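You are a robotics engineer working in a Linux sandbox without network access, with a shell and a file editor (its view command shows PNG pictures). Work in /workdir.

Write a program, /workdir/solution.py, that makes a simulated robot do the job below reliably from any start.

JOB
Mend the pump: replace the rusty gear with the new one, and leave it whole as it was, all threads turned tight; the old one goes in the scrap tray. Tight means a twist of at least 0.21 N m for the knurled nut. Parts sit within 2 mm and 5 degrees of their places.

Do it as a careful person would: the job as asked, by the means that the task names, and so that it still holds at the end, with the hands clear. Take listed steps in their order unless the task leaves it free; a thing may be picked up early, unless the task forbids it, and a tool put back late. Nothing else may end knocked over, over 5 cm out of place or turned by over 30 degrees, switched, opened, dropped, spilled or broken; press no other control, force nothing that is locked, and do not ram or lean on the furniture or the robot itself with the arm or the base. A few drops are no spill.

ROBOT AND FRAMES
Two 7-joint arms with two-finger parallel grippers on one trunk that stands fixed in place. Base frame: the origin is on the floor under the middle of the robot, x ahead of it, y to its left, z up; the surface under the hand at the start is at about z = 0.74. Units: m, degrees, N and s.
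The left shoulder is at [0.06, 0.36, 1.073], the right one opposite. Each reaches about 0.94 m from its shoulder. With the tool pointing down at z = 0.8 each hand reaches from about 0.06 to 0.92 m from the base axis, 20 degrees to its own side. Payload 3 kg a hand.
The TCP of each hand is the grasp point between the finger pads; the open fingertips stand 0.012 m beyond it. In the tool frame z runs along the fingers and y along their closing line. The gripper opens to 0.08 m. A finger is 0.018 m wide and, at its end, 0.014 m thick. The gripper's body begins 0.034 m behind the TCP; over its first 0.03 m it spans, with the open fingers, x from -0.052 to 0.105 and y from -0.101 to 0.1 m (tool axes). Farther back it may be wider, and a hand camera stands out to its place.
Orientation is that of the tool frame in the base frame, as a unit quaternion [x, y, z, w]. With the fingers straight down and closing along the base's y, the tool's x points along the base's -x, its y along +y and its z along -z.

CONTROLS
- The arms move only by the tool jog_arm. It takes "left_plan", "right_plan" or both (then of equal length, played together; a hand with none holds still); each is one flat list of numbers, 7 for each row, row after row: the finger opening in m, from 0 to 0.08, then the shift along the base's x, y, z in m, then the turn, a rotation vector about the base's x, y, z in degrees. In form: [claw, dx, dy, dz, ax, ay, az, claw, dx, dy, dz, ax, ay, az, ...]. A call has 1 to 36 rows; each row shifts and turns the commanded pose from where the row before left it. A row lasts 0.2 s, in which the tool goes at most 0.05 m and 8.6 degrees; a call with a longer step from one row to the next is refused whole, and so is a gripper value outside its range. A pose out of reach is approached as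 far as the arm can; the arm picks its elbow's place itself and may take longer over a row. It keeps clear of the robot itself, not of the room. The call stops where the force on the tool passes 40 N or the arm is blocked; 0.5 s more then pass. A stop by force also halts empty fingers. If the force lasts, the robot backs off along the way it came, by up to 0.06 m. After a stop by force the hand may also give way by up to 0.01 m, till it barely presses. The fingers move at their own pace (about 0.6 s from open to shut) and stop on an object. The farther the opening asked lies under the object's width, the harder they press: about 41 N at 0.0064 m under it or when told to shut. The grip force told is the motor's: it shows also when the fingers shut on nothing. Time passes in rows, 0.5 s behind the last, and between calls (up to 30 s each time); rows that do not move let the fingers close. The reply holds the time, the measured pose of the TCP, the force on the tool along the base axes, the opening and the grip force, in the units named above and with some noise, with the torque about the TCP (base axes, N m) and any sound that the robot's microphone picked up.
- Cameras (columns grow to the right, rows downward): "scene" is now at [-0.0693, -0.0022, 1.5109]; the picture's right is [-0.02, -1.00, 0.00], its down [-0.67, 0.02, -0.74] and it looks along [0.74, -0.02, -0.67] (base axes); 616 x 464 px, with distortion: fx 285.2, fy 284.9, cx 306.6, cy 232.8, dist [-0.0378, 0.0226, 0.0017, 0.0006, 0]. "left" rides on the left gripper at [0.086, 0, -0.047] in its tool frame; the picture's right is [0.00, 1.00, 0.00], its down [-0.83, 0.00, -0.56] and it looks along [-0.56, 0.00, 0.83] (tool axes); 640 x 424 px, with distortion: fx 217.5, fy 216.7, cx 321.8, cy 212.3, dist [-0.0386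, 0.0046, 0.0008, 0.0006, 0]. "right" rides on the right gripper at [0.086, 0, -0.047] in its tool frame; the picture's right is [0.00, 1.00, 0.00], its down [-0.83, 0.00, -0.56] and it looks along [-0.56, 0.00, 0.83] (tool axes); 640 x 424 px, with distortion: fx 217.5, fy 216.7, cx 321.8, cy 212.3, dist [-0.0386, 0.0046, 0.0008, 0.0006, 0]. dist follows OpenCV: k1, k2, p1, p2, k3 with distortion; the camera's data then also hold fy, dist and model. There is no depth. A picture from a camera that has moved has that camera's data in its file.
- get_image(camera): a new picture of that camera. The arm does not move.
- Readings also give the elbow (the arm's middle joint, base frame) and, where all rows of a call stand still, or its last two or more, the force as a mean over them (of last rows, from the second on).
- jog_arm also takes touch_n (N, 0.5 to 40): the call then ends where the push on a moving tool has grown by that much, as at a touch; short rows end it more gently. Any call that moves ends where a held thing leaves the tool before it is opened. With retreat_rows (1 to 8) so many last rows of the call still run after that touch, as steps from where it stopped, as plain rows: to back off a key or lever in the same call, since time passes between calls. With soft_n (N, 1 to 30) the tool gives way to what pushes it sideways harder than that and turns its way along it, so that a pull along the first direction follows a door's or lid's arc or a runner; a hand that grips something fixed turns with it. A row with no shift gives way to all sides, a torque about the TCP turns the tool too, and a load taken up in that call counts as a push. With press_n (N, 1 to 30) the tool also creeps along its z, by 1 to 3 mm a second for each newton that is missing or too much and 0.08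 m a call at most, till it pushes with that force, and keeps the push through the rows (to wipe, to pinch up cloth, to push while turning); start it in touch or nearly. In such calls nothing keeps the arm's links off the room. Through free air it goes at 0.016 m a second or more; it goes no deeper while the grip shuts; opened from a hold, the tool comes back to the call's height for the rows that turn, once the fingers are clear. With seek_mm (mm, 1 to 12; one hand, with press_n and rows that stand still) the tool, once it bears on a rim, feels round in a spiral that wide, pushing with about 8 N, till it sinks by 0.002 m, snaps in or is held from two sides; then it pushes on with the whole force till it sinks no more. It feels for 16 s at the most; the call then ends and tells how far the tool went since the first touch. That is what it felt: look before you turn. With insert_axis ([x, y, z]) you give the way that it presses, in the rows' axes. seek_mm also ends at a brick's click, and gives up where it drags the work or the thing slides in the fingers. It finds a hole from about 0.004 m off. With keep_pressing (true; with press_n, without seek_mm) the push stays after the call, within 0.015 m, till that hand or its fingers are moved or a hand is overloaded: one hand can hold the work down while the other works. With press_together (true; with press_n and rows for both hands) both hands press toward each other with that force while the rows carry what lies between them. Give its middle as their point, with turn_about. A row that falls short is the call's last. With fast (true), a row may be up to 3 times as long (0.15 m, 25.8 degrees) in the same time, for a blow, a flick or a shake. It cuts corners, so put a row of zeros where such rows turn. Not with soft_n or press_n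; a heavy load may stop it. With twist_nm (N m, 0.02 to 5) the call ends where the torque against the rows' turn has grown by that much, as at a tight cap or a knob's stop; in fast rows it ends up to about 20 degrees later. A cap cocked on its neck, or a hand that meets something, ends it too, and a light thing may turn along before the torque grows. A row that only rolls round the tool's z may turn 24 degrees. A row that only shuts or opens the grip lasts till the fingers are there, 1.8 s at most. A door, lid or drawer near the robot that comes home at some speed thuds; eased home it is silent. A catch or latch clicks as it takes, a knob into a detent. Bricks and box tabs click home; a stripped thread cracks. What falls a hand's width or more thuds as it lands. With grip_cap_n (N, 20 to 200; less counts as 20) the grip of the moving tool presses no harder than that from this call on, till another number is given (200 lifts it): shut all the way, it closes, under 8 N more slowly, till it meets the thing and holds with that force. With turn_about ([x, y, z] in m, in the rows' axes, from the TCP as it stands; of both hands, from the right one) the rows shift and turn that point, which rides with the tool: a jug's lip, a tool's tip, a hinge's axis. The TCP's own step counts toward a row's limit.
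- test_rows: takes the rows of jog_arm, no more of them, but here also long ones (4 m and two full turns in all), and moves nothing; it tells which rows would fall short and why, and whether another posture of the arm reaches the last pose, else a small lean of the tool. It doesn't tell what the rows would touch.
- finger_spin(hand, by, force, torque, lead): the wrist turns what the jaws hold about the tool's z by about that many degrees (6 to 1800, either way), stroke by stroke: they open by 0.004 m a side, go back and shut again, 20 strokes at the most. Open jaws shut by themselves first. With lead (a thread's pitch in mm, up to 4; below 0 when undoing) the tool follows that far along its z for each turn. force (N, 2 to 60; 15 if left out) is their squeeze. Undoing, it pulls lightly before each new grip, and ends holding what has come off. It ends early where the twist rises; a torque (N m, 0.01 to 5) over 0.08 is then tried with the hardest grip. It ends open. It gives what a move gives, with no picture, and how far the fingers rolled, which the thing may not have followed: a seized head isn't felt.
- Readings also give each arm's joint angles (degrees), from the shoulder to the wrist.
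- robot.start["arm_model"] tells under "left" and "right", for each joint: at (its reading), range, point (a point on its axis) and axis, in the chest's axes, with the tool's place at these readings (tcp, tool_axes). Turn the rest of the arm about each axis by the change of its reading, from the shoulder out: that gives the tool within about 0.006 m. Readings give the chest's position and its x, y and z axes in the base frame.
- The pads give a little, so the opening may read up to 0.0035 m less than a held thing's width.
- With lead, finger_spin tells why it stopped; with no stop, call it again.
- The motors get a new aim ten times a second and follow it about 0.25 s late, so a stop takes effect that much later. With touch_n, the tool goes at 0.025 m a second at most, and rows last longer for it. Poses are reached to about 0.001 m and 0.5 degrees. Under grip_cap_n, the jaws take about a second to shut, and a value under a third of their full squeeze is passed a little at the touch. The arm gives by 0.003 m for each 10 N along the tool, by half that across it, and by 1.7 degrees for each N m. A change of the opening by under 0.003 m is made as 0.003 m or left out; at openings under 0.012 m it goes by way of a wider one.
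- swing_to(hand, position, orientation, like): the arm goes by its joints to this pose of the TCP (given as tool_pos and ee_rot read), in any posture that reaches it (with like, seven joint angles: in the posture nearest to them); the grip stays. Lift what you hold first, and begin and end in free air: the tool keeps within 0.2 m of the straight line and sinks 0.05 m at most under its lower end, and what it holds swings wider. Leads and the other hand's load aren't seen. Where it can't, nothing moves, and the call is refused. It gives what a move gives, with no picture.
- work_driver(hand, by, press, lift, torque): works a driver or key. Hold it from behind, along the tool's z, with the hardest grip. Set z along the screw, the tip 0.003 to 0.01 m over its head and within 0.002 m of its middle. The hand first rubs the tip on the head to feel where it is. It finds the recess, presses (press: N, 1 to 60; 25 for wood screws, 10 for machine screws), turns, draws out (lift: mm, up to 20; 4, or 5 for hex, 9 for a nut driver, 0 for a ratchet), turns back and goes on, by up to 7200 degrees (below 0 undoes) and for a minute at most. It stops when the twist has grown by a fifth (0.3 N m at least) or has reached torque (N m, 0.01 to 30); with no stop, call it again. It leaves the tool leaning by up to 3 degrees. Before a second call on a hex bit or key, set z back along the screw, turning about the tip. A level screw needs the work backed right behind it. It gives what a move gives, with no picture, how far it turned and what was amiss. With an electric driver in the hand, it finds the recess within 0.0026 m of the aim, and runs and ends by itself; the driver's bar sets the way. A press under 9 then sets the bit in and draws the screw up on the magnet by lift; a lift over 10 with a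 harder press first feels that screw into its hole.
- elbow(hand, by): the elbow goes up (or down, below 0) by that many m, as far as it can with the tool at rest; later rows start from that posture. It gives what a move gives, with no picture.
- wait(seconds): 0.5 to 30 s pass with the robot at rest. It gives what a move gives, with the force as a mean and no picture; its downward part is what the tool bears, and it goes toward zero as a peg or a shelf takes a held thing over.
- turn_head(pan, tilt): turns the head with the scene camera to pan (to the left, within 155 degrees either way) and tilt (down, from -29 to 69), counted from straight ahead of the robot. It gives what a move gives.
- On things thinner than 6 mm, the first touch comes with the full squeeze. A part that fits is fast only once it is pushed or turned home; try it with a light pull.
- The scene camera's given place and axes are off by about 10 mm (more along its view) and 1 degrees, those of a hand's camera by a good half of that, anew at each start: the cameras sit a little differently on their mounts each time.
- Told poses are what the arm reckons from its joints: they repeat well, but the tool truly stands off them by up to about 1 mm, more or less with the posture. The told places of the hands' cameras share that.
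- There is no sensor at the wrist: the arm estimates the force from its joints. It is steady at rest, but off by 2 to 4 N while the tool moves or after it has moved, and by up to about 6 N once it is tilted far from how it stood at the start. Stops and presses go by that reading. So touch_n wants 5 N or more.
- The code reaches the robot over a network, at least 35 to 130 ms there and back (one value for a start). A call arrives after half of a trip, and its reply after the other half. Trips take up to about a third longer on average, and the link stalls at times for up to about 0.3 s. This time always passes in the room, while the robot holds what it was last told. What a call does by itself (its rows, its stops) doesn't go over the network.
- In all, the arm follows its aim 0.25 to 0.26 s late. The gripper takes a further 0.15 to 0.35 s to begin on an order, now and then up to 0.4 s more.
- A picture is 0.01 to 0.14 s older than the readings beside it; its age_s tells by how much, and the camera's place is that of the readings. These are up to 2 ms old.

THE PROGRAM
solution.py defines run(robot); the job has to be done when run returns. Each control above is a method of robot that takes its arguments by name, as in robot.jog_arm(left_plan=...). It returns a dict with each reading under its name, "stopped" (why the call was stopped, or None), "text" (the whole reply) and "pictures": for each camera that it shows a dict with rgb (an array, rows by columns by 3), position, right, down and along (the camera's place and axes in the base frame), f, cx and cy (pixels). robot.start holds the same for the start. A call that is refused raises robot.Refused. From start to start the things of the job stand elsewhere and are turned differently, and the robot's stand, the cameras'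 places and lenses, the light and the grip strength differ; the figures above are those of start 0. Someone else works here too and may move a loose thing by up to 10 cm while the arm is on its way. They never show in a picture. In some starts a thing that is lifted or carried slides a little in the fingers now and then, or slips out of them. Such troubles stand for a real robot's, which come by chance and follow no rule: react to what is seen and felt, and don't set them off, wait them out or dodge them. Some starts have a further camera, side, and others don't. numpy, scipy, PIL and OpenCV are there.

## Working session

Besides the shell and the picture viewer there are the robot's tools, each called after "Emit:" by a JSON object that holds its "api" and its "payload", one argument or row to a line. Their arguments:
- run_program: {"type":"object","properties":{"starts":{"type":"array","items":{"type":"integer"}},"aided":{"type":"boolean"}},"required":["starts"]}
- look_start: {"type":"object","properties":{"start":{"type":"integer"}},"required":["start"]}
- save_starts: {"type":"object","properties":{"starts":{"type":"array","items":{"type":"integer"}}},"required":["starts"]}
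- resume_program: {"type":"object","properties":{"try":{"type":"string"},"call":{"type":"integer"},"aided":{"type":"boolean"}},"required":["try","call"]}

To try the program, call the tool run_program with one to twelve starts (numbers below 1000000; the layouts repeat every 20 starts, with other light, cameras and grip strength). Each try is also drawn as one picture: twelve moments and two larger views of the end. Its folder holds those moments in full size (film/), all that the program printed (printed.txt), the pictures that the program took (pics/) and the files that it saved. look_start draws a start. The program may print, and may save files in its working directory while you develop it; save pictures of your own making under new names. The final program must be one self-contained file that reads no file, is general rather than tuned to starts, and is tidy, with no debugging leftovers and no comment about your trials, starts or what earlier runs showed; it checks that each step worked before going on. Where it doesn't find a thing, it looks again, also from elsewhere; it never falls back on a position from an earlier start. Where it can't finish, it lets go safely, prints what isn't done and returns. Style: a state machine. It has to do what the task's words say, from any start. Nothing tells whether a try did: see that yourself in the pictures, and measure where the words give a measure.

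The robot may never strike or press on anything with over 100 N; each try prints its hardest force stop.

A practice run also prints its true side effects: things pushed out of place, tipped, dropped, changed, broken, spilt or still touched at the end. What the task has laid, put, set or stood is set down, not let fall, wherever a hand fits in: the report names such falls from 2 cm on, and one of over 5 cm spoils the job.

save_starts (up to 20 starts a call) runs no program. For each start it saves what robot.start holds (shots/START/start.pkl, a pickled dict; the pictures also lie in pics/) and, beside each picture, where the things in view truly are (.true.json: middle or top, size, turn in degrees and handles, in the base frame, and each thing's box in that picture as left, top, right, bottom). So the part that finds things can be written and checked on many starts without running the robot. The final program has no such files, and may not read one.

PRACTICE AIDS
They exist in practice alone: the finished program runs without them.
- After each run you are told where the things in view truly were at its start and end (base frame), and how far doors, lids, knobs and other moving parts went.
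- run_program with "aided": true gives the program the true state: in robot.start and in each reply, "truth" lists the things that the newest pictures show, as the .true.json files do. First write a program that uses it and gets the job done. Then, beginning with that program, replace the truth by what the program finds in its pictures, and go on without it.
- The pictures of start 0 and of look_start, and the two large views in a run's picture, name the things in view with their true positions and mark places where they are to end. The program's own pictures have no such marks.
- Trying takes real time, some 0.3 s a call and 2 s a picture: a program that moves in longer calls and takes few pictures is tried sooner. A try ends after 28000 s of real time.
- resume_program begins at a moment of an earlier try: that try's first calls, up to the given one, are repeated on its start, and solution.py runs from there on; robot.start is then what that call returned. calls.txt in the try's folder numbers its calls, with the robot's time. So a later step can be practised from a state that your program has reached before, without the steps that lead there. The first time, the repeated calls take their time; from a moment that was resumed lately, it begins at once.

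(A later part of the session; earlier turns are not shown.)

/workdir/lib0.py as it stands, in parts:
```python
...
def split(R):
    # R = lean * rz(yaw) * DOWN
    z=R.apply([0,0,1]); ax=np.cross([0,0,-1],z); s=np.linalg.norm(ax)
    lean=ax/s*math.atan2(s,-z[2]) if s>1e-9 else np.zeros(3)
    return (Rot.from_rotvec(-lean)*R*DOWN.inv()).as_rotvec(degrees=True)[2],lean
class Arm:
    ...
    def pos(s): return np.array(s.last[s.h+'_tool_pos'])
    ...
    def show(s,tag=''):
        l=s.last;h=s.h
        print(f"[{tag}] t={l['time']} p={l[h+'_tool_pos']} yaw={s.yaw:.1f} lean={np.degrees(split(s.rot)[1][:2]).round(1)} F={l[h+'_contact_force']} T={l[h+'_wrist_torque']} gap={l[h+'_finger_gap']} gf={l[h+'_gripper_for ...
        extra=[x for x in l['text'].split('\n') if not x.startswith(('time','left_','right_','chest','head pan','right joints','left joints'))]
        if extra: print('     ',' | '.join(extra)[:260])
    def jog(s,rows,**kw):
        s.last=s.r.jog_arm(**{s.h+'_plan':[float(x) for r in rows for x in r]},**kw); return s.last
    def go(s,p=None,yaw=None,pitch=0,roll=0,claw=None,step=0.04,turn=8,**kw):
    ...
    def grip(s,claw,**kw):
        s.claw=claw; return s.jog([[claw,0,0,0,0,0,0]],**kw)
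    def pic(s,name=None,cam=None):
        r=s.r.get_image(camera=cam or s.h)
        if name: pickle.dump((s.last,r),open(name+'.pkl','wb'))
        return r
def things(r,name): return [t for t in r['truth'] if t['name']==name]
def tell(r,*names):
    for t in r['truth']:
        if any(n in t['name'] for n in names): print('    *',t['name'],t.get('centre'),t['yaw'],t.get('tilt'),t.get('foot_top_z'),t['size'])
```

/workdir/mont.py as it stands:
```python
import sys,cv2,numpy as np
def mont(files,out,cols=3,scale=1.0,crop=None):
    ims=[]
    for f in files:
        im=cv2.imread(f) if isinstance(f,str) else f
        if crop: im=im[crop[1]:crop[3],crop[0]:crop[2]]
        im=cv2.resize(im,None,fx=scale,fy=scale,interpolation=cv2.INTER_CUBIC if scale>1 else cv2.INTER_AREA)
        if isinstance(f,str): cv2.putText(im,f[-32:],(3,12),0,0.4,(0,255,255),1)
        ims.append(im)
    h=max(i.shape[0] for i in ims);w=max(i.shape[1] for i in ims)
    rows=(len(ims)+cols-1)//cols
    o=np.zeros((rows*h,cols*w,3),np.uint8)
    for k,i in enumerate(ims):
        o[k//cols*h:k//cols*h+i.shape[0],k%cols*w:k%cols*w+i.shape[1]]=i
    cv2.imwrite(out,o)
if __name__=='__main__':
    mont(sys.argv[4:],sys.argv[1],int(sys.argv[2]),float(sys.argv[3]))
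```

Emit:
{"api": "resume_program", "payload": {
  "try": "runs/006_start2",
  "call": 123,
  "aided": true
}}

```text
start 2: the program ran to its end; ended at 573 s after 43 calls; force stops 0; side effects: gp nut1 is still touched; picture: runs/008_start2/film.png
truly, at the start (base frame, m): drive gear middle [0.63, -0.081, 0.798], turned -90.0 degrees; new gear middle [0.57, -0.302, 0.767], turned 82.0 degrees; wear plate middle [0.63, -0.1, 0.798], turned -90.0 degrees; pump cover middle [0.63, -0.1, 0.813], turned -90.0 degrees; knurled nut middle [0.63, -0.042, 0.832], turned -90.0 degrees; knurled nut middle [0.63, -0.158, 0.832], turned -90.0 degrees; scrap top [0.68, 0.2, 0.744], turned -90.0 degrees; scrap tray middle [0.68, 0.2, 0.755], turned -90.0 degrees; gear block middle [0.69, -0.34, 0.752], turned -90.0 degrees; gear pump leaflet middle [0.914, -0.156, 0.873], turned -102.0 degrees
truly, at the end (base frame, m): drive gear middle [0.63, -0.081, 0.799], turned -90.0 degrees; new gear middle [0.63, -0.119, 0.787], turned 75.0 degrees; wear plate middle [0.63, -0.1, 0.798], turned -90.0 degrees; pump cover middle [0.499, -0.1, 0.751], turned -88.0 degrees; knurled nut middle [0.5, 0.02, 0.756], turned 86.0 degrees; knurled nut middle [0.63, -0.158, 0.84], turned -140.0 degrees; rusty gear middle [0.657, 0.177, 0.768], turned -138.0 degrees; scrap top [0.68, 0.2, 0.744], turned -90.0 degrees; gear block middle [0.69, -0.34, 0.752], turned -90.0 degrees; gear pump leaflet middle [0.914, -0.156, 0.873], turned -102.0 degrees; scrap tray middle [0.68, 0.2, 0.755], turned -90.0 degrees
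[ins] t=523.3 p=[0.6298, -0.1189, 0.8082] yaw=83.8 lean=[0.1 0.1] F=[1.3, 0.6, -0.4] T=[0.01, -0.06, 0.1] gap=0.0136 gf=38.9
      stopped in row 12 (right hand): the force on the tool changed by as much as was asked; the commanded pose now lies on the row's line, as far along as the tool got
    * drive gear [0.63, -0.081, 0.799] -91.0 0 [0.759, 0.838] [0.045, 0.045, 0.079]
    * new gear [0.63, -0.119, 0.787] 75.0 0 [0.759, 0.814] [0.045, 0.045, 0.055]
[grip] t=531.2 p=[0.4008, -0.0991, 0.7528] yaw=89.8 lean=[-0.2  0.3] F=[1.0, -1.3, 0.3] T=[-0.08, 0.03, 0.1] gap=0.0575 gf=38.8
    * wear plate [0.63, -0.101, 0.846] -90.0 0 [0.841, 0.85] [0.14, 0.058, 0.008]
[plate] t=541.0 p=[0.6298, -0.0995, 0.8074] yaw=89.8 lean=[0.  0.2] F=[-0.1, 0.2, -2.1] T=[-0.16, -0.08, 0.01] gap=0.0575 gf=39.1
      stopped in row 14 (right hand): the force on the tool changed by as much as was asked; the commanded pose now lies on the row's line, as far along as the tool got
    * wear plate [0.63, -0.1, 0.798] -90.0 0 [0.794, 0.802] [0.14, 0.058, 0.008]
[grip] t=549.3 p=[0.501, -0.1007, 0.7537] yaw=90.4 lean=[-0.2 -0. ] F=[1.9, -1.2, -1.1] T=[0.08, 0.04, 0.01] gap=0.0575 gf=39.1
    * pump cover [0.499, -0.1, 0.751] -88.0 0 [0.74, 0.762] [0.14, 0.058, 0.022]
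[cover] t=557.0 p=[0.63, -0.0995, 0.8151] yaw=90.0 lean=[0. 0.] F=[2.4, 0.8, 1.7] T=[-0.16, 0.17, 0.14] gap=0.0 gf=26.8
      stopped in row 12 (right hand): the force on the tool changed by as much as was asked; the commanded pose now lies on the row's line, as far along as the tool got
    * pump cover [0.499, -0.1, 0.751] -88.0 0 [0.74, 0.762] [0.14, 0.058, 0.022]
[grip] t=566.6 p=[0.5012, -0.2199, 0.768] yaw=199.7 lean=[0.1 0.1] F=[0.1, 1.1, 1.4] T=[-0.17, -0.04, 0.02] gap=0.0269 gf=39.1
    * knurled nut [0.5, 0.02, 0.756] 86.0 0 [0.74, 0.772] [0.028, 0.028, 0.032]
    * knurled nut [0.63, -0.159, 0.85] -139.0 0 [0.834, 0.866] [0.028, 0.028, 0.032]
[nut] t=573.0 p=[0.6297, -0.1572, 0.8522] yaw=240.1 lean=[0.1 0.1] F=[1.2, -2.3, 1.6] T=[0.22, 0.13, 0.13] gap=0.0271 gf=38.8
      stopped in row 5 (right hand): the force on the tool changed by as much as was asked; the commanded pose now lies on the row's line, as far along as the tool got
    * knurled nut [0.5, 0.02, 0.756] 86.0 0 [0.74, 0.772] [0.028, 0.028, 0.032]
    * knurled nut [0.63, -0.158, 0.84] -140.0 0 [0.824, 0.856] [0.028, 0.028, 0.032]
```

```bash
cd /workdir; tail -1 runs/008*/calls.txt
```

```text
166 573.1 s get_image
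```

```bash
cd /workdir; sed -n 142,158p runs/008*/calls.txt; cat > t1.py <<'E'
def at(a,p,yaw,**kw):
    a.go(p,yaw,**kw); a.go(p,yaw)
def run(robot):
    a=Arm(robot,'right'); b=Arm(robot,'left')
    a.go(a.pos+[0,0,0.03]);
    a.go([0.501,-0.22,0.89],200); at(a,[0.501,-0.22,0.78],200); a.go([0.501,-0.22,0.76],200,step=0.003,touch_n=5); a.grip(0.045); a.go(a.pos+[0,0,0.1])
    a.go([0.499,-0.1,0.88],92,claw=0.08); at(a,[0.499,-0.1,0.7535],92); a.grip(0); a.show('grip')
    a.go(a.pos+[0,0,0.12]); a.go([0.63,-0.1,0.87],90); at(a,[0.63,-0.1,0.857],90); tell(a.pic(),'cover')
    a.go([0.63,-0.1,0.81],90,step=0.004,touch_n=6); a.show('cover'); a.grip(0.08); a.go(a.pos+[0,0,0.08]); tell(a.pic(),'cover')
    a.go([0.501,-0.22,0.88],200,claw=0.045); at(a,[0.501,-0.22,0.768],200); a.grip(0); a.show('grip')
    a.go(a.pos+[0,0,0.12]); a.go([0.63,-0.158,0.88],240); at(a,[0.63,-0.158,0.862],240); tell(a.pic(),'nut')
    a.go([0.63,-0.158,0.845],240,step=0.003,touch_n=5); a.show('nut'); tell(a.pic(),'nut')
    z=a.pos[2]-0.001
    for k in range(8):
        z-=0.00125*336/360
        a.go([0.63,-0.158,z],240-336,turn=24,twist_nm=0.25); a.show('turn'); tell(a.pic(),'nut')
        if a.last['stopped']: break
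        if k==0: z+=0.001
        a.grip(0.036); a.go([0.63,-0.158,z],240,turn=24); a.show('back'); a.grip(0); a.show('grip')
E
cat lib0.py t1.py > solution.py
```

```text
142 544.0 s get_image
143 545.4 s jog_arm
144 546.8 s jog_arm
145 547.6 s jog_arm
146 549.3 s jog_arm
147 550.7 s jog_arm
148 552.1 s jog_arm
149 552.9 s jog_arm
150 553.7 s jog_arm
151 553.7 s get_image
152 557.0 s jog_arm
153 558.4 s jog_arm
154 559.4 s jog_arm
155 559.5 s get_image
156 562.9 s jog_arm
157 564.1 s jog_arm
158 564.9 s jog_arm
```

Emit:
{"api": "resume_program", "payload": {
  "try": "runs/008_start2",
  "call": 166,
  "aided": true
}}

```text
start 2: the program ran to its end; ended at 692 s after 68 calls; force stops 2, the hardest at 68 N; side effects: gp nut1 is still touched; picture: runs/009_start2/film.png
truly, at the start (base frame, m): drive gear middle [0.63, -0.081, 0.798], turned -90.0 degrees; new gear middle [0.57, -0.302, 0.767], turned 82.0 degrees; wear plate middle [0.63, -0.1, 0.798], turned -90.0 degrees; pump cover middle [0.63, -0.1, 0.813], turned -90.0 degrees; knurled nut middle [0.63, -0.042, 0.832], turned -90.0 degrees; knurled nut middle [0.63, -0.158, 0.832], turned -90.0 degrees; scrap top [0.68, 0.2, 0.744], turned -90.0 degrees; scrap tray middle [0.68, 0.2, 0.755], turned -90.0 degrees; gear block middle [0.69, -0.34, 0.752], turned -90.0 degrees; gear pump leaflet middle [0.914, -0.156, 0.873], turned -102.0 degrees
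truly, at the end (base frame, m): drive gear middle [0.63, -0.081, 0.799], turned -90.0 degrees; new gear middle [0.63, -0.119, 0.787], turned 75.0 degrees; wear plate middle [0.63, -0.1, 0.798], turned -90.0 degrees; pump cover middle [0.63, -0.1, 0.813], turned -90.0 degrees; knurled nut middle [0.5, 0.02, 0.756], turned 86.0 degrees; knurled nut middle [0.63, -0.158, 0.832], turned -149.0 degrees; rusty gear middle [0.657, 0.177, 0.768], turned -138.0 degrees; scrap top [0.68, 0.2, 0.744], turned -90.0 degrees; gear block middle [0.69, -0.34, 0.752], turned -90.0 degrees; gear pump leaflet middle [0.914, -0.156, 0.873], turned -102.0 degrees; scrap tray middle [0.68, 0.2, 0.755], turned -90.0 degrees
 2, the hardest at 68 N
[turn] t=660.2 p=[0.63, -0.1567, 0.8609] yaw=-96.1 lean=[0.  0.2] F=[2.5, 3.3, -0.2] T=[0.27, 0.07, 0.1] gap=0.0267 gf=39.4
      stops so far: 2, the hardest at 68 N
    * knurled nut [0.5, 0.02, 0.756] 86.0 0 [0.74, 0.772] [0.028, 0.028, 0.032]
    * knurled nut [0.63, -0.158, 0.835] -82.0 0 [0.819, 0.851] [0.028, 0.028, 0.032]
[back] t=665.6 p=[0.6305, -0.1607, 0.8632] yaw=240.7 lean=[-0.2  0. ] F=[1.3, -0.3, 0.6] T=[0.04, 0.01, 0.03] gap=0.0366 gf=0.1
      stops so far: 2, the hardest at 68 N
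[grip] t=666.8 p=[0.6307, -0.1597, 0.8634] yaw=240.5 lean=[-0.1  0.1] F=[1.2, -0.4, -0.5] T=[-0.13, 0.04, 0.0] gap=0.0 gf=30.2
      stops so far: 2, the hardest at 68 N
[turn] t=672.1 p=[0.6299, -0.159, 0.8629] yaw=-96.3 lean=[-0.  -0.2] F=[-1.1, -1.8, 3.5] T=[0.07, -0.06, 0.05] gap=0.0 gf=29.9
      stops so far: 2, the hardest at 68 N
    * knurled nut [0.5, 0.02, 0.756] 86.0 0 [0.74, 0.772] [0.028, 0.028, 0.032]
    * knurled nut [0.63, -0.158, 0.834] 72.0 0 [0.818, 0.85] [0.028, 0.028, 0.032]
[back] t=677.4 p=[0.6302, -0.157, 0.8603] yaw=240.5 lean=[0.1 0.3] F=[0.9, 1.0, 1.1] T=[-0.17, 0.05, 0.13] gap=0.0361 gf=0.1
      stops so far: 2, the hardest at 68 N
[grip] t=678.6 p=[0.6298, -0.1567, 0.8601] yaw=240.4 lean=[-0.   0.3] F=[-1.8, 1.4, 0.3] T=[-0.21, -0.11, 0.14] gap=0.0269 gf=39.5
      stops so far: 2, the hardest at 68 N
[turn] t=682.2 p=[0.63, -0.1571, 0.8595] yaw=-96.3 lean=[ 0.4 -0.1] F=[-1.8, 1.4, 0.3] T=[0.04, -0.12, 0.08] gap=0.0269 gf=39.5
      stops so far: 2, the hardest at 68 N
    * knurled nut [0.5, 0.02, 0.756] 86.0 0 [0.74, 0.772] [0.028, 0.028, 0.032]
    * knurled nut [0.63, -0.158, 0.833] 94.0 0 [0.817, 0.849] [0.028, 0.028, 0.032]
[back] t=687.3 p=[0.6303, -0.1579, 0.8604] yaw=240.7 lean=[0.1 0.1] F=[1.4, -0.4, 0.0] T=[0.01, 0.02, 0.15] gap=0.0359 gf=0.1
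      stops so far: 2, the hardest at 68 N
[grip] t=688.5 p=[0.6293, -0.1575, 0.8604] yaw=240.5 lean=[0.1 0.2] F=[-1.9, 0.5, -0.3] T=[0.11, 0.06, 0.07] gap=0.0262 gf=39.1
      stops so far: 2, the hardest at 68 N
[turn] t=692.0 p=[0.6307, -0.1579, 0.8595] yaw=-15.8 lean=[ 0.4 -0.2] F=[1.5, 2.0, 0.1] T=[-0.12, -0.04, 0.24] gap=0.0262 gf=39.1
      stops so far: 2, the hardest at 68 N | stopped in row 13 (right hand): the torque grew by the amount asked; the commanded pose is now the measured one
    * knurled nut [0.5, 0.02, 0.756] 86.0 0 [0.74, 0.772] [0.028, 0.028, 0.032]
    * knurled nut [0.63, -0.158, 0.832] -149.0 0 [0.816, 0.848] [0.028, 0.028, 0.032]
```

```bash
cd /workdir; tail -1 runs/009*/calls.txt; grep -v '\[0.5, 0.02' runs/009*/printed.txt | sed 's/\[0.028, 0.028, 0.032\]//' | cut -c1-180
```

```text
234 692.1 s get_image
[grip] t=589.1 p=[0.4985, -0.0995, 0.754] yaw=91.6 lean=[ 0.  -0.2] F=[1.2, -0.5, 0.1] T=[-0.04, -0.02, 0.1] gap=0.0 gf=30.3
      stops so far: 1, the hardest at 46 N
    * pump cover [0.63, -0.1, 0.813] -90.0 0 [0.802, 0.824] [0.14, 0.058, 0.022]
[cover] t=595.6 p=[0.6305, -0.1006, 0.8369] yaw=90.2 lean=[-0.1 -0.1] F=[0.8, -1.0, 0.9] T=[0.1, -0.09, 0.03] gap=0.0 gf=30.3
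      stops so far: 1, the hardest at 46 N | stopped in row 7 (right hand): the force on the tool changed by as much as was asked; the commanded pose now lies on the row's line, as
    * pump cover [0.63, -0.1, 0.813] -90.0 0 [0.802, 0.824] [0.14, 0.058, 0.022]
[grip] t=605.4 p=[0.5014, -0.2205, 0.768] yaw=200.3 lean=[-0.   0.1] F=[1.0, 0.5, -1.3] T=[-0.13, 0.0, 0.09] gap=0.0 gf=28.8
      stops so far: 1, the hardest at 46 N
    * knurled nut [0.63, -0.158, 0.84] -155.0 0 [0.824, 0.856] 
[nut] t=611.2 p=[0.6299, -0.1586, 0.8682] yaw=239.7 lean=[-0.1 -0.1] F=[-0.2, -2.0, 0.9] T=[0.15, 0.02, 0.04] gap=0.0 gf=0.2
      stops so far: 2, the hardest at 68 N | stopped in row 2 (right hand): the force on the tool changed by as much as was asked; the commanded pose now lies on the row's line, as
    * knurled nut [0.63, -0.158, 0.84] -155.0 0 [0.824, 0.856] 
[turn] t=615.5 p=[0.6299, -0.1589, 0.8674] yaw=-96.3 lean=[ 0.2 -0. ] F=[-0.1, -0.4, 5.2] T=[-0.14, 0.19, 0.17] gap=0.0005 gf=1.9
      stops so far: 2, the hardest at 68 N
    * knurled nut [0.63, -0.158, 0.839] -59.0 0 [0.823, 0.855] 
[back] t=620.8 p=[0.6305, -0.1564, 0.8647] yaw=241.3 lean=[0.1 0.3] F=[0.1, -1.1, -0.2] T=[0.03, -0.07, -0.05] gap=0.0361 gf=0.1
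      stops so far: 2, the hardest at 68 N
[grip] t=622.2 p=[0.6301, -0.1565, 0.8655] yaw=240.5 lean=[0.1 0.3] F=[-1.1, -0.2, 0.1] T=[0.09, -0.05, 0.04] gap=0.0271 gf=39.0
      stops so far: 2, the hardest at 68 N
[turn] t=626.7 p=[0.6299, -0.1571, 0.8644] yaw=-96.1 lean=[-0.2  0. ] F=[0.9, 3.5, -0.1] T=[-0.04, -0.05, 0.04] gap=0.0269 gf=39.0
      stops so far: 2, the hardest at 68 N
    * knurled nut [0.63, -0.158, 0.838] -29.0 0 [0.822, 0.854] 
[back] t=631.9 p=[0.6306, -0.1583, 0.8663] yaw=240.5 lean=[-0.  -0.2] F=[1.4, 1.2, -0.7] T=[-0.15, 0.15, 0.02] gap=0.0361 gf=0.0
      stops so far: 2, the hardest at 68 N
[grip] t=633.2 p=[0.6305, -0.1585, 0.866] yaw=240.2 lean=[0. 0.] F=[1.5, 0.7, -0.8] T=[-0.05, 0.0, -0.05] gap=0.0 gf=30.9
      stops so far: 2, the hardest at 68 N
[turn] t=638.8 p=[0.6305, -0.1586, 0.8658] yaw=-96.7 lean=[ 0.1 -0.1] F=[0.5, -1.0, 4.2] T=[-0.1, 0.09, 0.11] gap=0.0 gf=30.2
      stops so far: 2, the hardest at 68 N
    * knurled nut [0.63, -0.158, 0.837] 177.0 0 [0.821, 0.853] 
[back] t=643.8 p=[0.6304, -0.1575, 0.8644] yaw=240.1 lean=[-0.3  0.3] F=[-0.1, 0.2, -0.4] T=[-0.08, -0.1, 0.06] gap=0.0361 gf=0.2
      stops so far: 2, the hardest at 68 N
[grip] t=645.0 p=[0.6303, -0.157, 0.8657] yaw=240.1 lean=[-0.2  0.3] F=[-1.6, 0.2, 2.6] T=[-0.02, -0.03, 0.07] gap=0.0 gf=30.7
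      stops so far: 2, the hardest at 68 N
[turn] t=648.8 p=[0.6302, -0.1596, 0.8649] yaw=-96.6 lean=[-0.  -0.2] F=[-0.5, -1.2, 4.4] T=[-0.24, 0.17, 0.25] gap=0.0 gf=30.0
      stops so far: 2, the hardest at 68 N
    * knurled nut [0.63, -0.158, 0.836] -106.0 0 [0.82, 0.852] 
[back] t=654.5 p=[0.6306, -0.1572, 0.8618] yaw=240.6 lean=[ 0.1 -0.5] F=[1.0, -0.8, -0.7] T=[-0.03, 0.06, 0.07] gap=0.0361 gf=0.0
      stops so far: 2, the hardest at 68 N
[grip] t=655.7 p=[0.6301, -0.1565, 0.8621] yaw=240.5 lean=[ 0.1 -0.4] F=[-0.2, 0.3, -0.7] T=[0.05, 0.13, 0.04] gap=0.0267 gf=39.1
      stops so far: 2, the hardest at 68 N
[turn] t=660.2 p=[0.63, -0.1567, 0.8609] yaw=-96.1 lean=[0.  0.2] F=[2.5, 3.3, -0.2] T=[0.27, 0.07, 0.1] gap=0.0267 gf=39.4
      stops so far: 2, the hardest at 68 N
    * knurled nut [0.63, -0.158, 0.835] -82.0 0 [0.819, 0.851] 
[back] t=665.6 p=[0.6305, -0.1607, 0.8632] yaw=240.7 lean=[-0.2  0. ] F=[1.3, -0.3, 0.6] T=[0.04, 0.01, 0.03] gap=0.0366 gf=0.1
      stops so far: 2, the hardest at 68 N
[grip] t=666.8 p=[0.6307, -0.1597, 0.8634] yaw=240.5 lean=[-0.1  0.1] F=[1.2, -0.4, -0.5] T=[-0.13, 0.04, 0.0] gap=0.0 gf=30.2
      stops so far: 2, the hardest at 68 N
[turn] t=672.1 p=[0.6299, -0.159, 0.8629] yaw=-96.3 lean=[-0.  -0.2] F=[-1.1, -1.8, 3.5] T=[0.07, -0.06, 0.05] gap=0.0 gf=29.9
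      stops so far: 2, the hardest at 68 N
    * knurled nut [0.63, -0.158, 0.834] 72.0 0 [0.818, 0.85] 
[back] t=677.4 p=[0.6302, -0.157, 0.8603] yaw=240.5 lean=[0.1 0.3] F=[0.9, 1.0, 1.1] T=[-0.17, 0.05, 0.13] gap=0.0361 gf=0.1
      stops so far: 2, the hardest at 68 N
[grip] t=678.6 p=[0.6298, -0.1567, 0.8601] yaw=240.4 lean=[-0.   0.3] F=[-1.8, 1.4, 0.3] T=[-0.21, -0.11, 0.14] gap=0.0269 gf=39.5
      stops so far: 2, the hardest at 68 N
[turn] t=682.2 p=[0.63, -0.1571, 0.8595] yaw=-96.3 lean=[ 0.4 -0.1] F=[-1.8, 1.4, 0.3] T=[0.04, -0.12, 0.08] gap=0.0269 gf=39.5
      stops so far: 2, the hardest at 68 N
    * knurled nut [0.63, -0.158, 0.833] 94.0 0 [0.817, 0.849] 
[back] t=687.3 p=[0.6303, -0.1579, 0.8604] yaw=240.7 lean=[0.1 0.1] F=[1.4, -0.4, 0.0] T=[0.01, 0.02, 0.15] gap=0.0359 gf=0.1
      stops so far: 2, the hardest at 68 N
[grip] t=688.5 p=[0.6293, -0.1575, 0.8604] yaw=240.5 lean=[0.1 0.2] F=[-1.9, 0.5, -0.3] T=[0.11, 0.06, 0.07] gap=0.0262 gf=39.1
      stops so far: 2, the hardest at 68 N
[turn] t=692.0 p=[0.6307, -0.1579, 0.8595] yaw=-15.8 lean=[ 0.4 -0.2] F=[1.5, 2.0, 0.1] T=[-0.12, -0.04, 0.24] gap=0.0262 gf=39.1
      stops so far: 2, the hardest at 68 N | stopped in row 13 (right hand): the torque grew by the amount asked; the commanded pose is now the measured one
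    * knurled nut [0.63, -0.158, 0.832] -149.0 0 [0.816, 0.848] 
```

```bash
cd /workdir; cat > t1.py <<'E'
def at(a,p,yaw,**kw):
    a.go(p,yaw,**kw); a.go(p,yaw)
def run(robot):
    a=Arm(robot,'right')
    c=np.array(things(robot.start,'pump cover')[0]['centre'])
    n=c+[0,-0.058,0]
    def rep(tag,pic=True):
        l=a.last; s=''
        if pic:
            t=min(things(a.pic(),'knurled nut'),key=lambda t:t['centre'][1]); s=f"nut {t['yaw']} {t['centre'][2]}"
        ex=[x for x in l['text'].split('\n') if not x.startswith(('time','left_','right_','chest','head pan','right joints','left joints'))]
        print(tag,l['time'],f"yaw {a.yaw:.1f} Tz {l['right_wrist_torque'][2]} gf {l['right_gripper_force']}",s,'|'.join(ex)[:150])
    a.go([n[0],n[1],0.90],60,claw=0.04); at(a,[n[0],n[1],0.846],60); rep('at')
    a.grip(0); rep('grip')
    def turn(d,n=1,**kw): a.jog([[0,0,0,0,0,0,d/n]]*n+[[0]*7]*3,**kw)
    for d in (2,2,2,4,10,10,20,20): turn(d,max(1,d//2)); rep(f'undo {d}')
    for d in (-20,-20,-10,-5,-5,-5,-5,-5,-5,-5,-10,-10,-10,-10,-20,-20): turn(d,max(1,-d//2)); rep(f'do {d}')
    a.jog([[0,0,0,0,0,0,10]]*15); rep('undone')
    a.last=robot.finger_spin(hand='right',by=400,force=20,torque=0.35,lead=1.25); rep('spin')
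    a.grip(0); rep('grip')
    for d in (-2,-2,-2,-4): turn(d,max(1,-d//2)); rep(f'do {d}')
E
cat lib0.py t1.py > solution.py
```

```text
(no output)
```

Emit:
{"api": "run_program", "payload": {
  "starts": [3,5],
  "aided": true
}}

```text
start 3: the program ran to its end; ended at 86 s after 68 calls; force stops 0; side effects: gp nut1 is still touched; picture: runs/010_start3/film.png
truly, at the start (base frame, m): drive gear middle [0.63, -0.081, 0.798], turned -90.0 degrees; new gear middle [0.58, -0.298, 0.767], turned -177.0 degrees; wear plate middle [0.63, -0.1, 0.798], turned -90.0 degrees; pump cover middle [0.63, -0.1, 0.813], turned -90.0 degrees; knurled nut middle [0.63, -0.042, 0.832], turned -90.0 degrees; knurled nut middle [0.63, -0.158, 0.832], turned -90.0 degrees; scrap top [0.68, 0.2, 0.744], turned -90.0 degrees; scrap tray middle [0.68, 0.2, 0.755], turned -90.0 degrees; gear block middle [0.69, -0.34, 0.752], turned -90.0 degrees
truly, at the end (base frame, m): drive gear middle [0.63, -0.081, 0.798], turned -90.0 degrees; new gear middle [0.58, -0.298, 0.767], turned -177.0 degrees; wear plate middle [0.63, -0.1, 0.798], turned -90.0 degrees; pump cover middle [0.63, -0.1, 0.813], turned -90.0 degrees; knurled nut middle [0.63, -0.042, 0.832], turned -90.0 degrees; knurled nut middle [0.63, -0.158, 0.832], turned -105.0 degrees; scrap top [0.68, 0.2, 0.744], turned -90.0 degrees; gear block middle [0.69, -0.34, 0.752], turned -90.0 degrees; gear pump leaflet middle [0.956, -0.14, 0.873], turned -79.0 degrees; scrap tray middle [0.68, 0.2, 0.755], turned -90.0 degrees
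at 3.9 yaw 60.1 Tz 0.03 gf 0.1 nut -90.0 0.832 
grip 5.1 yaw 60.1 Tz -0.07 gf 44.4 nut -90.0 0.832 
undo 2 6.5 yaw 62.3 Tz 0.17 gf 44.4 nut -88.0 0.832 
undo 2 7.9 yaw 64.4 Tz 0.11 gf 44.0 nut -86.0 0.832 
undo 2 9.3 yaw 66.1 Tz 0.14 gf 44.2 nut -85.0 0.832 
undo 4 10.9 yaw 70.0 Tz 0.03 gf 44.0 nut -81.0 0.832 
undo 10 13.1 yaw 80.0 Tz 0.03 gf 43.9 nut -71.0 0.832 
undo 10 15.3 yaw 89.8 Tz 0.09 gf 44.4 nut -61.0 0.832 
undo 20 18.5 yaw 110.0 Tz 0.08 gf 44.1 nut -41.0 0.833 
undo 20 21.7 yaw 130.1 Tz 0.13 gf 43.7 nut -21.0 0.833 
do -20 24.9 yaw 110.2 Tz 0.01 gf 43.9 nut -41.0 0.833 
do -20 28.1 yaw 90.2 Tz 0.04 gf 43.4 nut -61.0 0.832 
do -10 30.3 yaw 80.4 Tz 0.14 gf 44.3 nut -71.0 0.832 
do -5 31.9 yaw 75.0 Tz 0.04 gf 44.2 nut -76.0 0.832 
do -5 33.5 yaw 70.4 Tz 0.11 gf 43.0 nut -81.0 0.832 
do -5 35.1 yaw 65.1 Tz -0.05 gf 43.5 nut -86.0 0.832 
do -5 36.7 yaw 60.5 Tz 0.16 gf 44.0 nut -91.0 0.832 
do -5 38.3 yaw 55.3 Tz -0.05 gf 43.9 nut -96.0 0.832 
do -5 39.9 yaw 50.7 Tz 0.12 gf 43.6 nut -101.0 0.832 
do -5 41.5 yaw 45.5 Tz 0.22 gf 43.7 nut -105.0 0.832 
do -10 43.7 yaw 35.3 Tz 0.22 gf 43.8 nut -106.0 0.832 
do -10 45.9 yaw 25.4 Tz 0.11 gf 43.8 nut -107.0 0.832 
do -10 48.1 yaw 15.3 Tz 0.12 gf 44.1 nut -107.0 0.832 
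do -10 50.3 yaw 5.5 Tz 0.36 gf 44.3 nut -107.0 0.832 
do -20 53.5 yaw -14.5 Tz 0.39 gf 44.0 nut -108.0 0.832 
do -20 56.7 yaw -34.6 Tz 0.21 gf 44.4 nut -109.0 0.832 
undone 60.3 yaw 115.3 Tz 0.03 gf 43.9 nut 32.0 0.833 
spin 78.3 yaw -91.9 Tz 0.1 gf 0.1 nut -101.0 0.832 fingers rolled: 190.0|strokes: 3|stopped: the twist at the wrist rose to the torque asked for
grip 80.0 yaw -91.9 Tz 0.18 gf 43.8 nut -101.0 0.832 
do -2 81.4 yaw -93.3 Tz 0.26 gf 43.8 nut -102.0 0.832 
do -2 82.8 yaw -95.3 Tz 0.2 gf 44.0 nut -103.0 0.832 
do -2 84.2 yaw -97.3 Tz 0.26 gf 44.1 nut -104.0 0.832 
do -4 85.8 yaw -101.4 Tz 0.17 gf 44.1 nut -105.0 0.832

start 5: the program ran to its end; ended at 85 s after 68 calls; force stops 0; side effects: gp nut1 is still touched; picture: runs/010_start5/film.png
truly, at the start (base frame, m): drive gear middle [0.63, -0.081, 0.798], turned -90.0 degrees; new gear middle [0.608, -0.31, 0.767], turned -154.0 degrees; wear plate middle [0.63, -0.1, 0.798], turned -90.0 degrees; pump cover middle [0.63, -0.1, 0.813], turned -90.0 degrees; knurled nut middle [0.63, -0.042, 0.832], turned -90.0 degrees; knurled nut middle [0.63, -0.158, 0.832], turned -90.0 degrees; scrap top [0.68, 0.2, 0.744], turned -90.0 degrees; scrap tray middle [0.68, 0.2, 0.755], turned -90.0 degrees; gear block middle [0.69, -0.34, 0.752], turned -90.0 degrees; gear pump leaflet middle [0.887, -0.163, 0.873], turned -95.0 degrees
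truly, at the end (base frame, m): drive gear middle [0.63, -0.081, 0.798], turned -90.0 degrees; new gear middle [0.608, -0.31, 0.767], turned -154.0 degrees; wear plate middle [0.63, -0.1, 0.798], turned -90.0 degrees; pump cover middle [0.63, -0.1, 0.813], turned -90.0 degrees; knurled nut middle [0.63, -0.042, 0.832], turned -90.0 degrees; knurled nut middle [0.63, -0.158, 0.832], turned -104.0 degrees; scrap top [0.68, 0.2, 0.744], turned -90.0 degrees; gear block middle [0.69, -0.34, 0.752], turned -90.0 degrees; gear pump leaflet middle [0.887, -0.163, 0.873], turned -95.0 degrees; scrap tray middle [0.68, 0.2, 0.755], turned -90.0 degrees
at 3.9 yaw 59.7 Tz -0.01 gf 0.1 nut -90.0 0.832 
grip 5.2 yaw 59.8 Tz 0.02 gf 47.3 nut -90.0 0.832 
undo 2 6.6 yaw 61.8 Tz 0.11 gf 46.6 nut -88.0 0.832 
undo 2 8.0 yaw 64.2 Tz 0.02 gf 47.0 nut -86.0 0.832 
undo 2 9.5 yaw 66.2 Tz -0.1 gf 47.0 nut -84.0 0.832 
undo 4 11.1 yaw 69.9 Tz 0.03 gf 47.3 nut -80.0 0.832 
undo 10 13.3 yaw 80.2 Tz 0.02 gf 46.8 nut -70.0 0.832 
undo 10 15.6 yaw 89.8 Tz -0.11 gf 47.3 nut -60.0 0.832 
undo 20 18.8 yaw 110.1 Tz -0.05 gf 47.1 nut -40.0 0.833 
undo 20 22.0 yaw 129.8 Tz 0.06 gf 46.9 nut -20.0 0.833 
do -20 25.2 yaw 110.1 Tz -0.01 gf 47.0 nut -40.0 0.833 
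do -20 28.5 yaw 89.8 Tz 0.01 gf 47.1 nut -60.0 0.832 
do -10 30.7 yaw 80.0 Tz -0.08 gf 46.7 nut -70.0 0.832 
do -5 32.4 yaw 74.9 Tz -0.13 gf 47.2 nut -75.0 0.832 
do -5 34.0 yaw 70.2 Tz -0.09 gf 46.7 nut -80.0 0.832 
do -5 35.7 yaw 65.3 Tz -0.07 gf 47.1 nut -85.0 0.832 
do -5 37.4 yaw 60.0 Tz -0.03 gf 47.3 nut -90.0 0.832 
do -5 39.0 yaw 55.2 Tz -0.03 gf 47.3 nut -95.0 0.832 
do -5 40.6 yaw 50.2 Tz 0.0 gf 46.9 nut -99.0 0.832 
do -5 42.3 yaw 45.0 Tz 0.06 gf 47.2 nut -101.0 0.832 
do -10 44.5 yaw 35.4 Tz -0.07 gf 46.8 nut -102.0 0.832 
do -10 46.7 yaw 25.1 Tz 0.12 gf 46.7 nut -106.0 0.832 
do -10 49.0 yaw 15.2 Tz 0.07 gf 46.9 nut -106.0 0.832 
do -10 51.2 yaw 5.3 Tz 0.16 gf 46.7 nut -106.0 0.832 
do -20 54.4 yaw -15.1 Tz 0.17 gf 46.9 nut -107.0 0.832 
do -20 57.7 yaw -34.9 Tz 0.07 gf 47.5 nut -108.0 0.832 
undone 61.5 yaw 115.4 Tz -0.03 gf 47.5 nut 32.0 0.833 
spin 77.6 yaw -29.5 Tz -0.15 gf 0.1 nut -97.0 0.832 fingers rolled: 134.0|strokes: 3|stopped: the twist at the wrist rose to the torque asked for
grip 79.4 yaw -29.5 Tz -0.09 gf 46.8 nut -97.0 0.832 
do -2 80.8 yaw -31.0 Tz -0.09 gf 46.7 nut -98.0 0.832 
do -2 82.2 yaw -33.0 Tz 0.09 gf 46.8 nut -100.0 0.832 
do -2 83.7 yaw -35.0 Tz 0.07 gf 47.1 nut -101.0 0.832 
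do -4 85.3 yaw -38.9 Tz -0.02 gf 47.4 nut -104.0 0.832
```

```bash
cd /workdir; cat > t1.py <<'E'
import re
def at(a,p,yaw,**kw):
    a.go(p,yaw,**kw); a.go(p,yaw)
def run(robot):
    a=Arm(robot,'right')
    c=np.array(things(robot.start,'pump cover')[0]['centre'])
    n=c+[0,-0.058,0]
    def nut(): return min(things(a.pic(),'knurled nut'),key=lambda t:t['centre'][1])['yaw']
    def rep(tag,pic=True):
        l=a.last
        m=re.search(r'row (\d+)',l['stopped'] or '')
        print(tag,f"yaw {a.yaw:.1f} Tz {l['right_wrist_torque'][2]} gf {l['right_gripper_force']}",nut() if pic else '', 'row '+m.group(1) if m else l['stopped'])
    a.go([n[0],n[1],0.90],100,claw=0.04)
    for thr in (0.05,0.1,0.15,0.2):
        a.go([n[0],n[1],0.90],100); a.jog([[0.04,0,0,0,0,0,-2]]*20,twist_nm=thr); rep(f'air {thr}',False)
    for z,thrs,sp in ((0.842,(0.1,0.2,0.3,0.4,0.5,0.7),2),(0.842,(0.3,0.5,0.7),6),(0.851,(0.3,0.4,0.5),2)):
      for thr in thrs:
        a.grip(0.04); at(a,[n[0],n[1],z],100); a.grip(0)
        a.go(None,100+(-70-nut())+4,turn=3); a.jog([[0,0,0,0,0,0,-2]]*2); rep('  from')
        a.jog([[0,0,0,0,0,0,-sp]]*(36 if sp==2 else 20),twist_nm=thr); rep(f'z {z} sp {sp} thr {thr}')
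E
cat lib0.py t1.py > solution.py
```

```text
(no output)
```

Emit:
{"api": "run_program", "payload": {
  "starts": [2],
  "aided": true
}}

```text
start 2: the program ran to its end; ended at 184 s after 129 calls; force stops 0; side effects: gp nut1 is still touched; picture: runs/011_start2/film.png
truly, at the start (base frame, m): drive gear middle [0.63, -0.081, 0.798], turned -90.0 degrees; new gear middle [0.57, -0.302, 0.767], turned 82.0 degrees; wear plate middle [0.63, -0.1, 0.798], turned -90.0 degrees; pump cover middle [0.63, -0.1, 0.813], turned -90.0 degrees; knurled nut middle [0.63, -0.042, 0.832], turned -90.0 degrees; knurled nut middle [0.63, -0.158, 0.832], turned -90.0 degrees; scrap top [0.68, 0.2, 0.744], turned -90.0 degrees; scrap tray middle [0.68, 0.2, 0.755], turned -90.0 degrees; gear block middle [0.69, -0.34, 0.752], turned -90.0 degrees; gear pump leaflet middle [0.914, -0.156, 0.873], turned -102.0 degrees
truly, at the end (base frame, m): drive gear middle [0.63, -0.081, 0.798], turned -90.0 degrees; new gear middle [0.57, -0.302, 0.767], turned 82.0 degrees; wear plate middle [0.63, -0.1, 0.798], turned -90.0 degrees; pump cover middle [0.63, -0.1, 0.813], turned -90.0 degrees; knurled nut middle [0.63, -0.042, 0.832], turned -90.0 degrees; knurled nut middle [0.63, -0.158, 0.832], turned -117.0 degrees; scrap top [0.68, 0.2, 0.744], turned -90.0 degrees; gear block middle [0.69, -0.34, 0.752], turned -90.0 degrees; gear pump leaflet middle [0.914, -0.156, 0.873], turned -102.0 degrees; scrap tray middle [0.68, 0.2, 0.755], turned -90.0 degrees
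air 0.05 yaw 98.9 Tz 0.04 gf 0.0  row 2
air 0.1 yaw 94.9 Tz 0.13 gf 0.0  row 3
air 0.15 yaw 60.3 Tz 0.05 gf 0.1  None
air 0.2 yaw 60.0 Tz 0.09 gf 0.0  None
  from yaw 119.8 Tz 0.06 gf 39.4 -70.0 None
z 0.842 sp 2 thr 0.1 yaw 98.8 Tz 0.03 gf 38.7 -90.0 row 12
  from yaw 119.7 Tz 0.11 gf 38.7 -71.0 None
z 0.842 sp 2 thr 0.2 yaw 94.1 Tz -0.18 gf 38.9 -96.0 row 15
  from yaw 126.3 Tz -0.06 gf 38.7 -70.0 None
z 0.842 sp 2 thr 0.3 yaw 102.6 Tz 0.0 gf 39.1 -93.0 row 13
  from yaw 123.1 Tz -0.02 gf 39.4 -70.0 None
z 0.842 sp 2 thr 0.4 yaw 92.6 Tz 0.03 gf 39.2 -100.0 row 17
  from yaw 130.1 Tz -0.05 gf 39.1 -70.0 None
z 0.842 sp 2 thr 0.5 yaw 92.6 Tz 0.17 gf 38.5 -106.0 row 20
  from yaw 136.1 Tz 0.06 gf 39.4 -70.0 None
z 0.842 sp 2 thr 0.7 yaw 88.1 Tz -0.14 gf 39.2 -116.0 row 25
  from yaw 146.0 Tz 0.02 gf 38.8 -70.0 None
z 0.842 sp 6 thr 0.3 yaw 115.8 Tz 0.11 gf 39.1 -101.0 row 6
  from yaw 131.1 Tz 0.04 gf 39.2 -70.0 None
z 0.842 sp 6 thr 0.5 yaw 91.8 Tz -0.43 gf 39.3 -109.0 row 8
  from yaw 139.0 Tz 0.11 gf 39.2 -70.0 None
z 0.842 sp 6 thr 0.7 yaw 86.5 Tz -0.34 gf 39.1 -117.0 row 10
  from yaw 147.7 Tz 0.25 gf 39.4 -115.0 None
z 0.851 sp 2 thr 0.3 yaw 142.3 Tz 0.09 gf 39.2 -115.0 row 3
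  from yaw 145.6 Tz 0.33 gf 38.9 -114.0 None
z 0.851 sp 2 thr 0.4 yaw 73.3 Tz 0.27 gf 39.1 -116.0 None
  from yaw 146.8 Tz 0.25 gf 38.9 -115.0 None
z 0.851 sp 2 thr 0.5 yaw 74.5 Tz 0.44 gf 38.8 -116.0 None
```

```bash
cd /workdir; python3 mont.py v/b.png 4 0.75 shots/{10,11,12,13,14,15,16,17,18,19}/pics/000_right.png shots/{13,18}/pics/000_left.png; python3 - <<'E'
import cv2,numpy as np
from mont import mont
def c(f,x0,y0,x1,y1,g=0.6):
    im=cv2.rotate(cv2.imread(f),cv2.ROTATE_180)[y0:y1,x0:x1]
    return (255*(im/255.)**g).astype(np.uint8)
mont([c('runs/005_start2/pics/094_right.png',150,50,290,150),c('runs/005_start2/pics/094_right.png',360,50,500,150),c('runs/006_start2/pics/136_right.png',250,60,390,200),c('runs/006_start2/pics/122_left.png',270,130,410,230)],'v/a.png',4,3.4)
E
```

```text
(no output)
```

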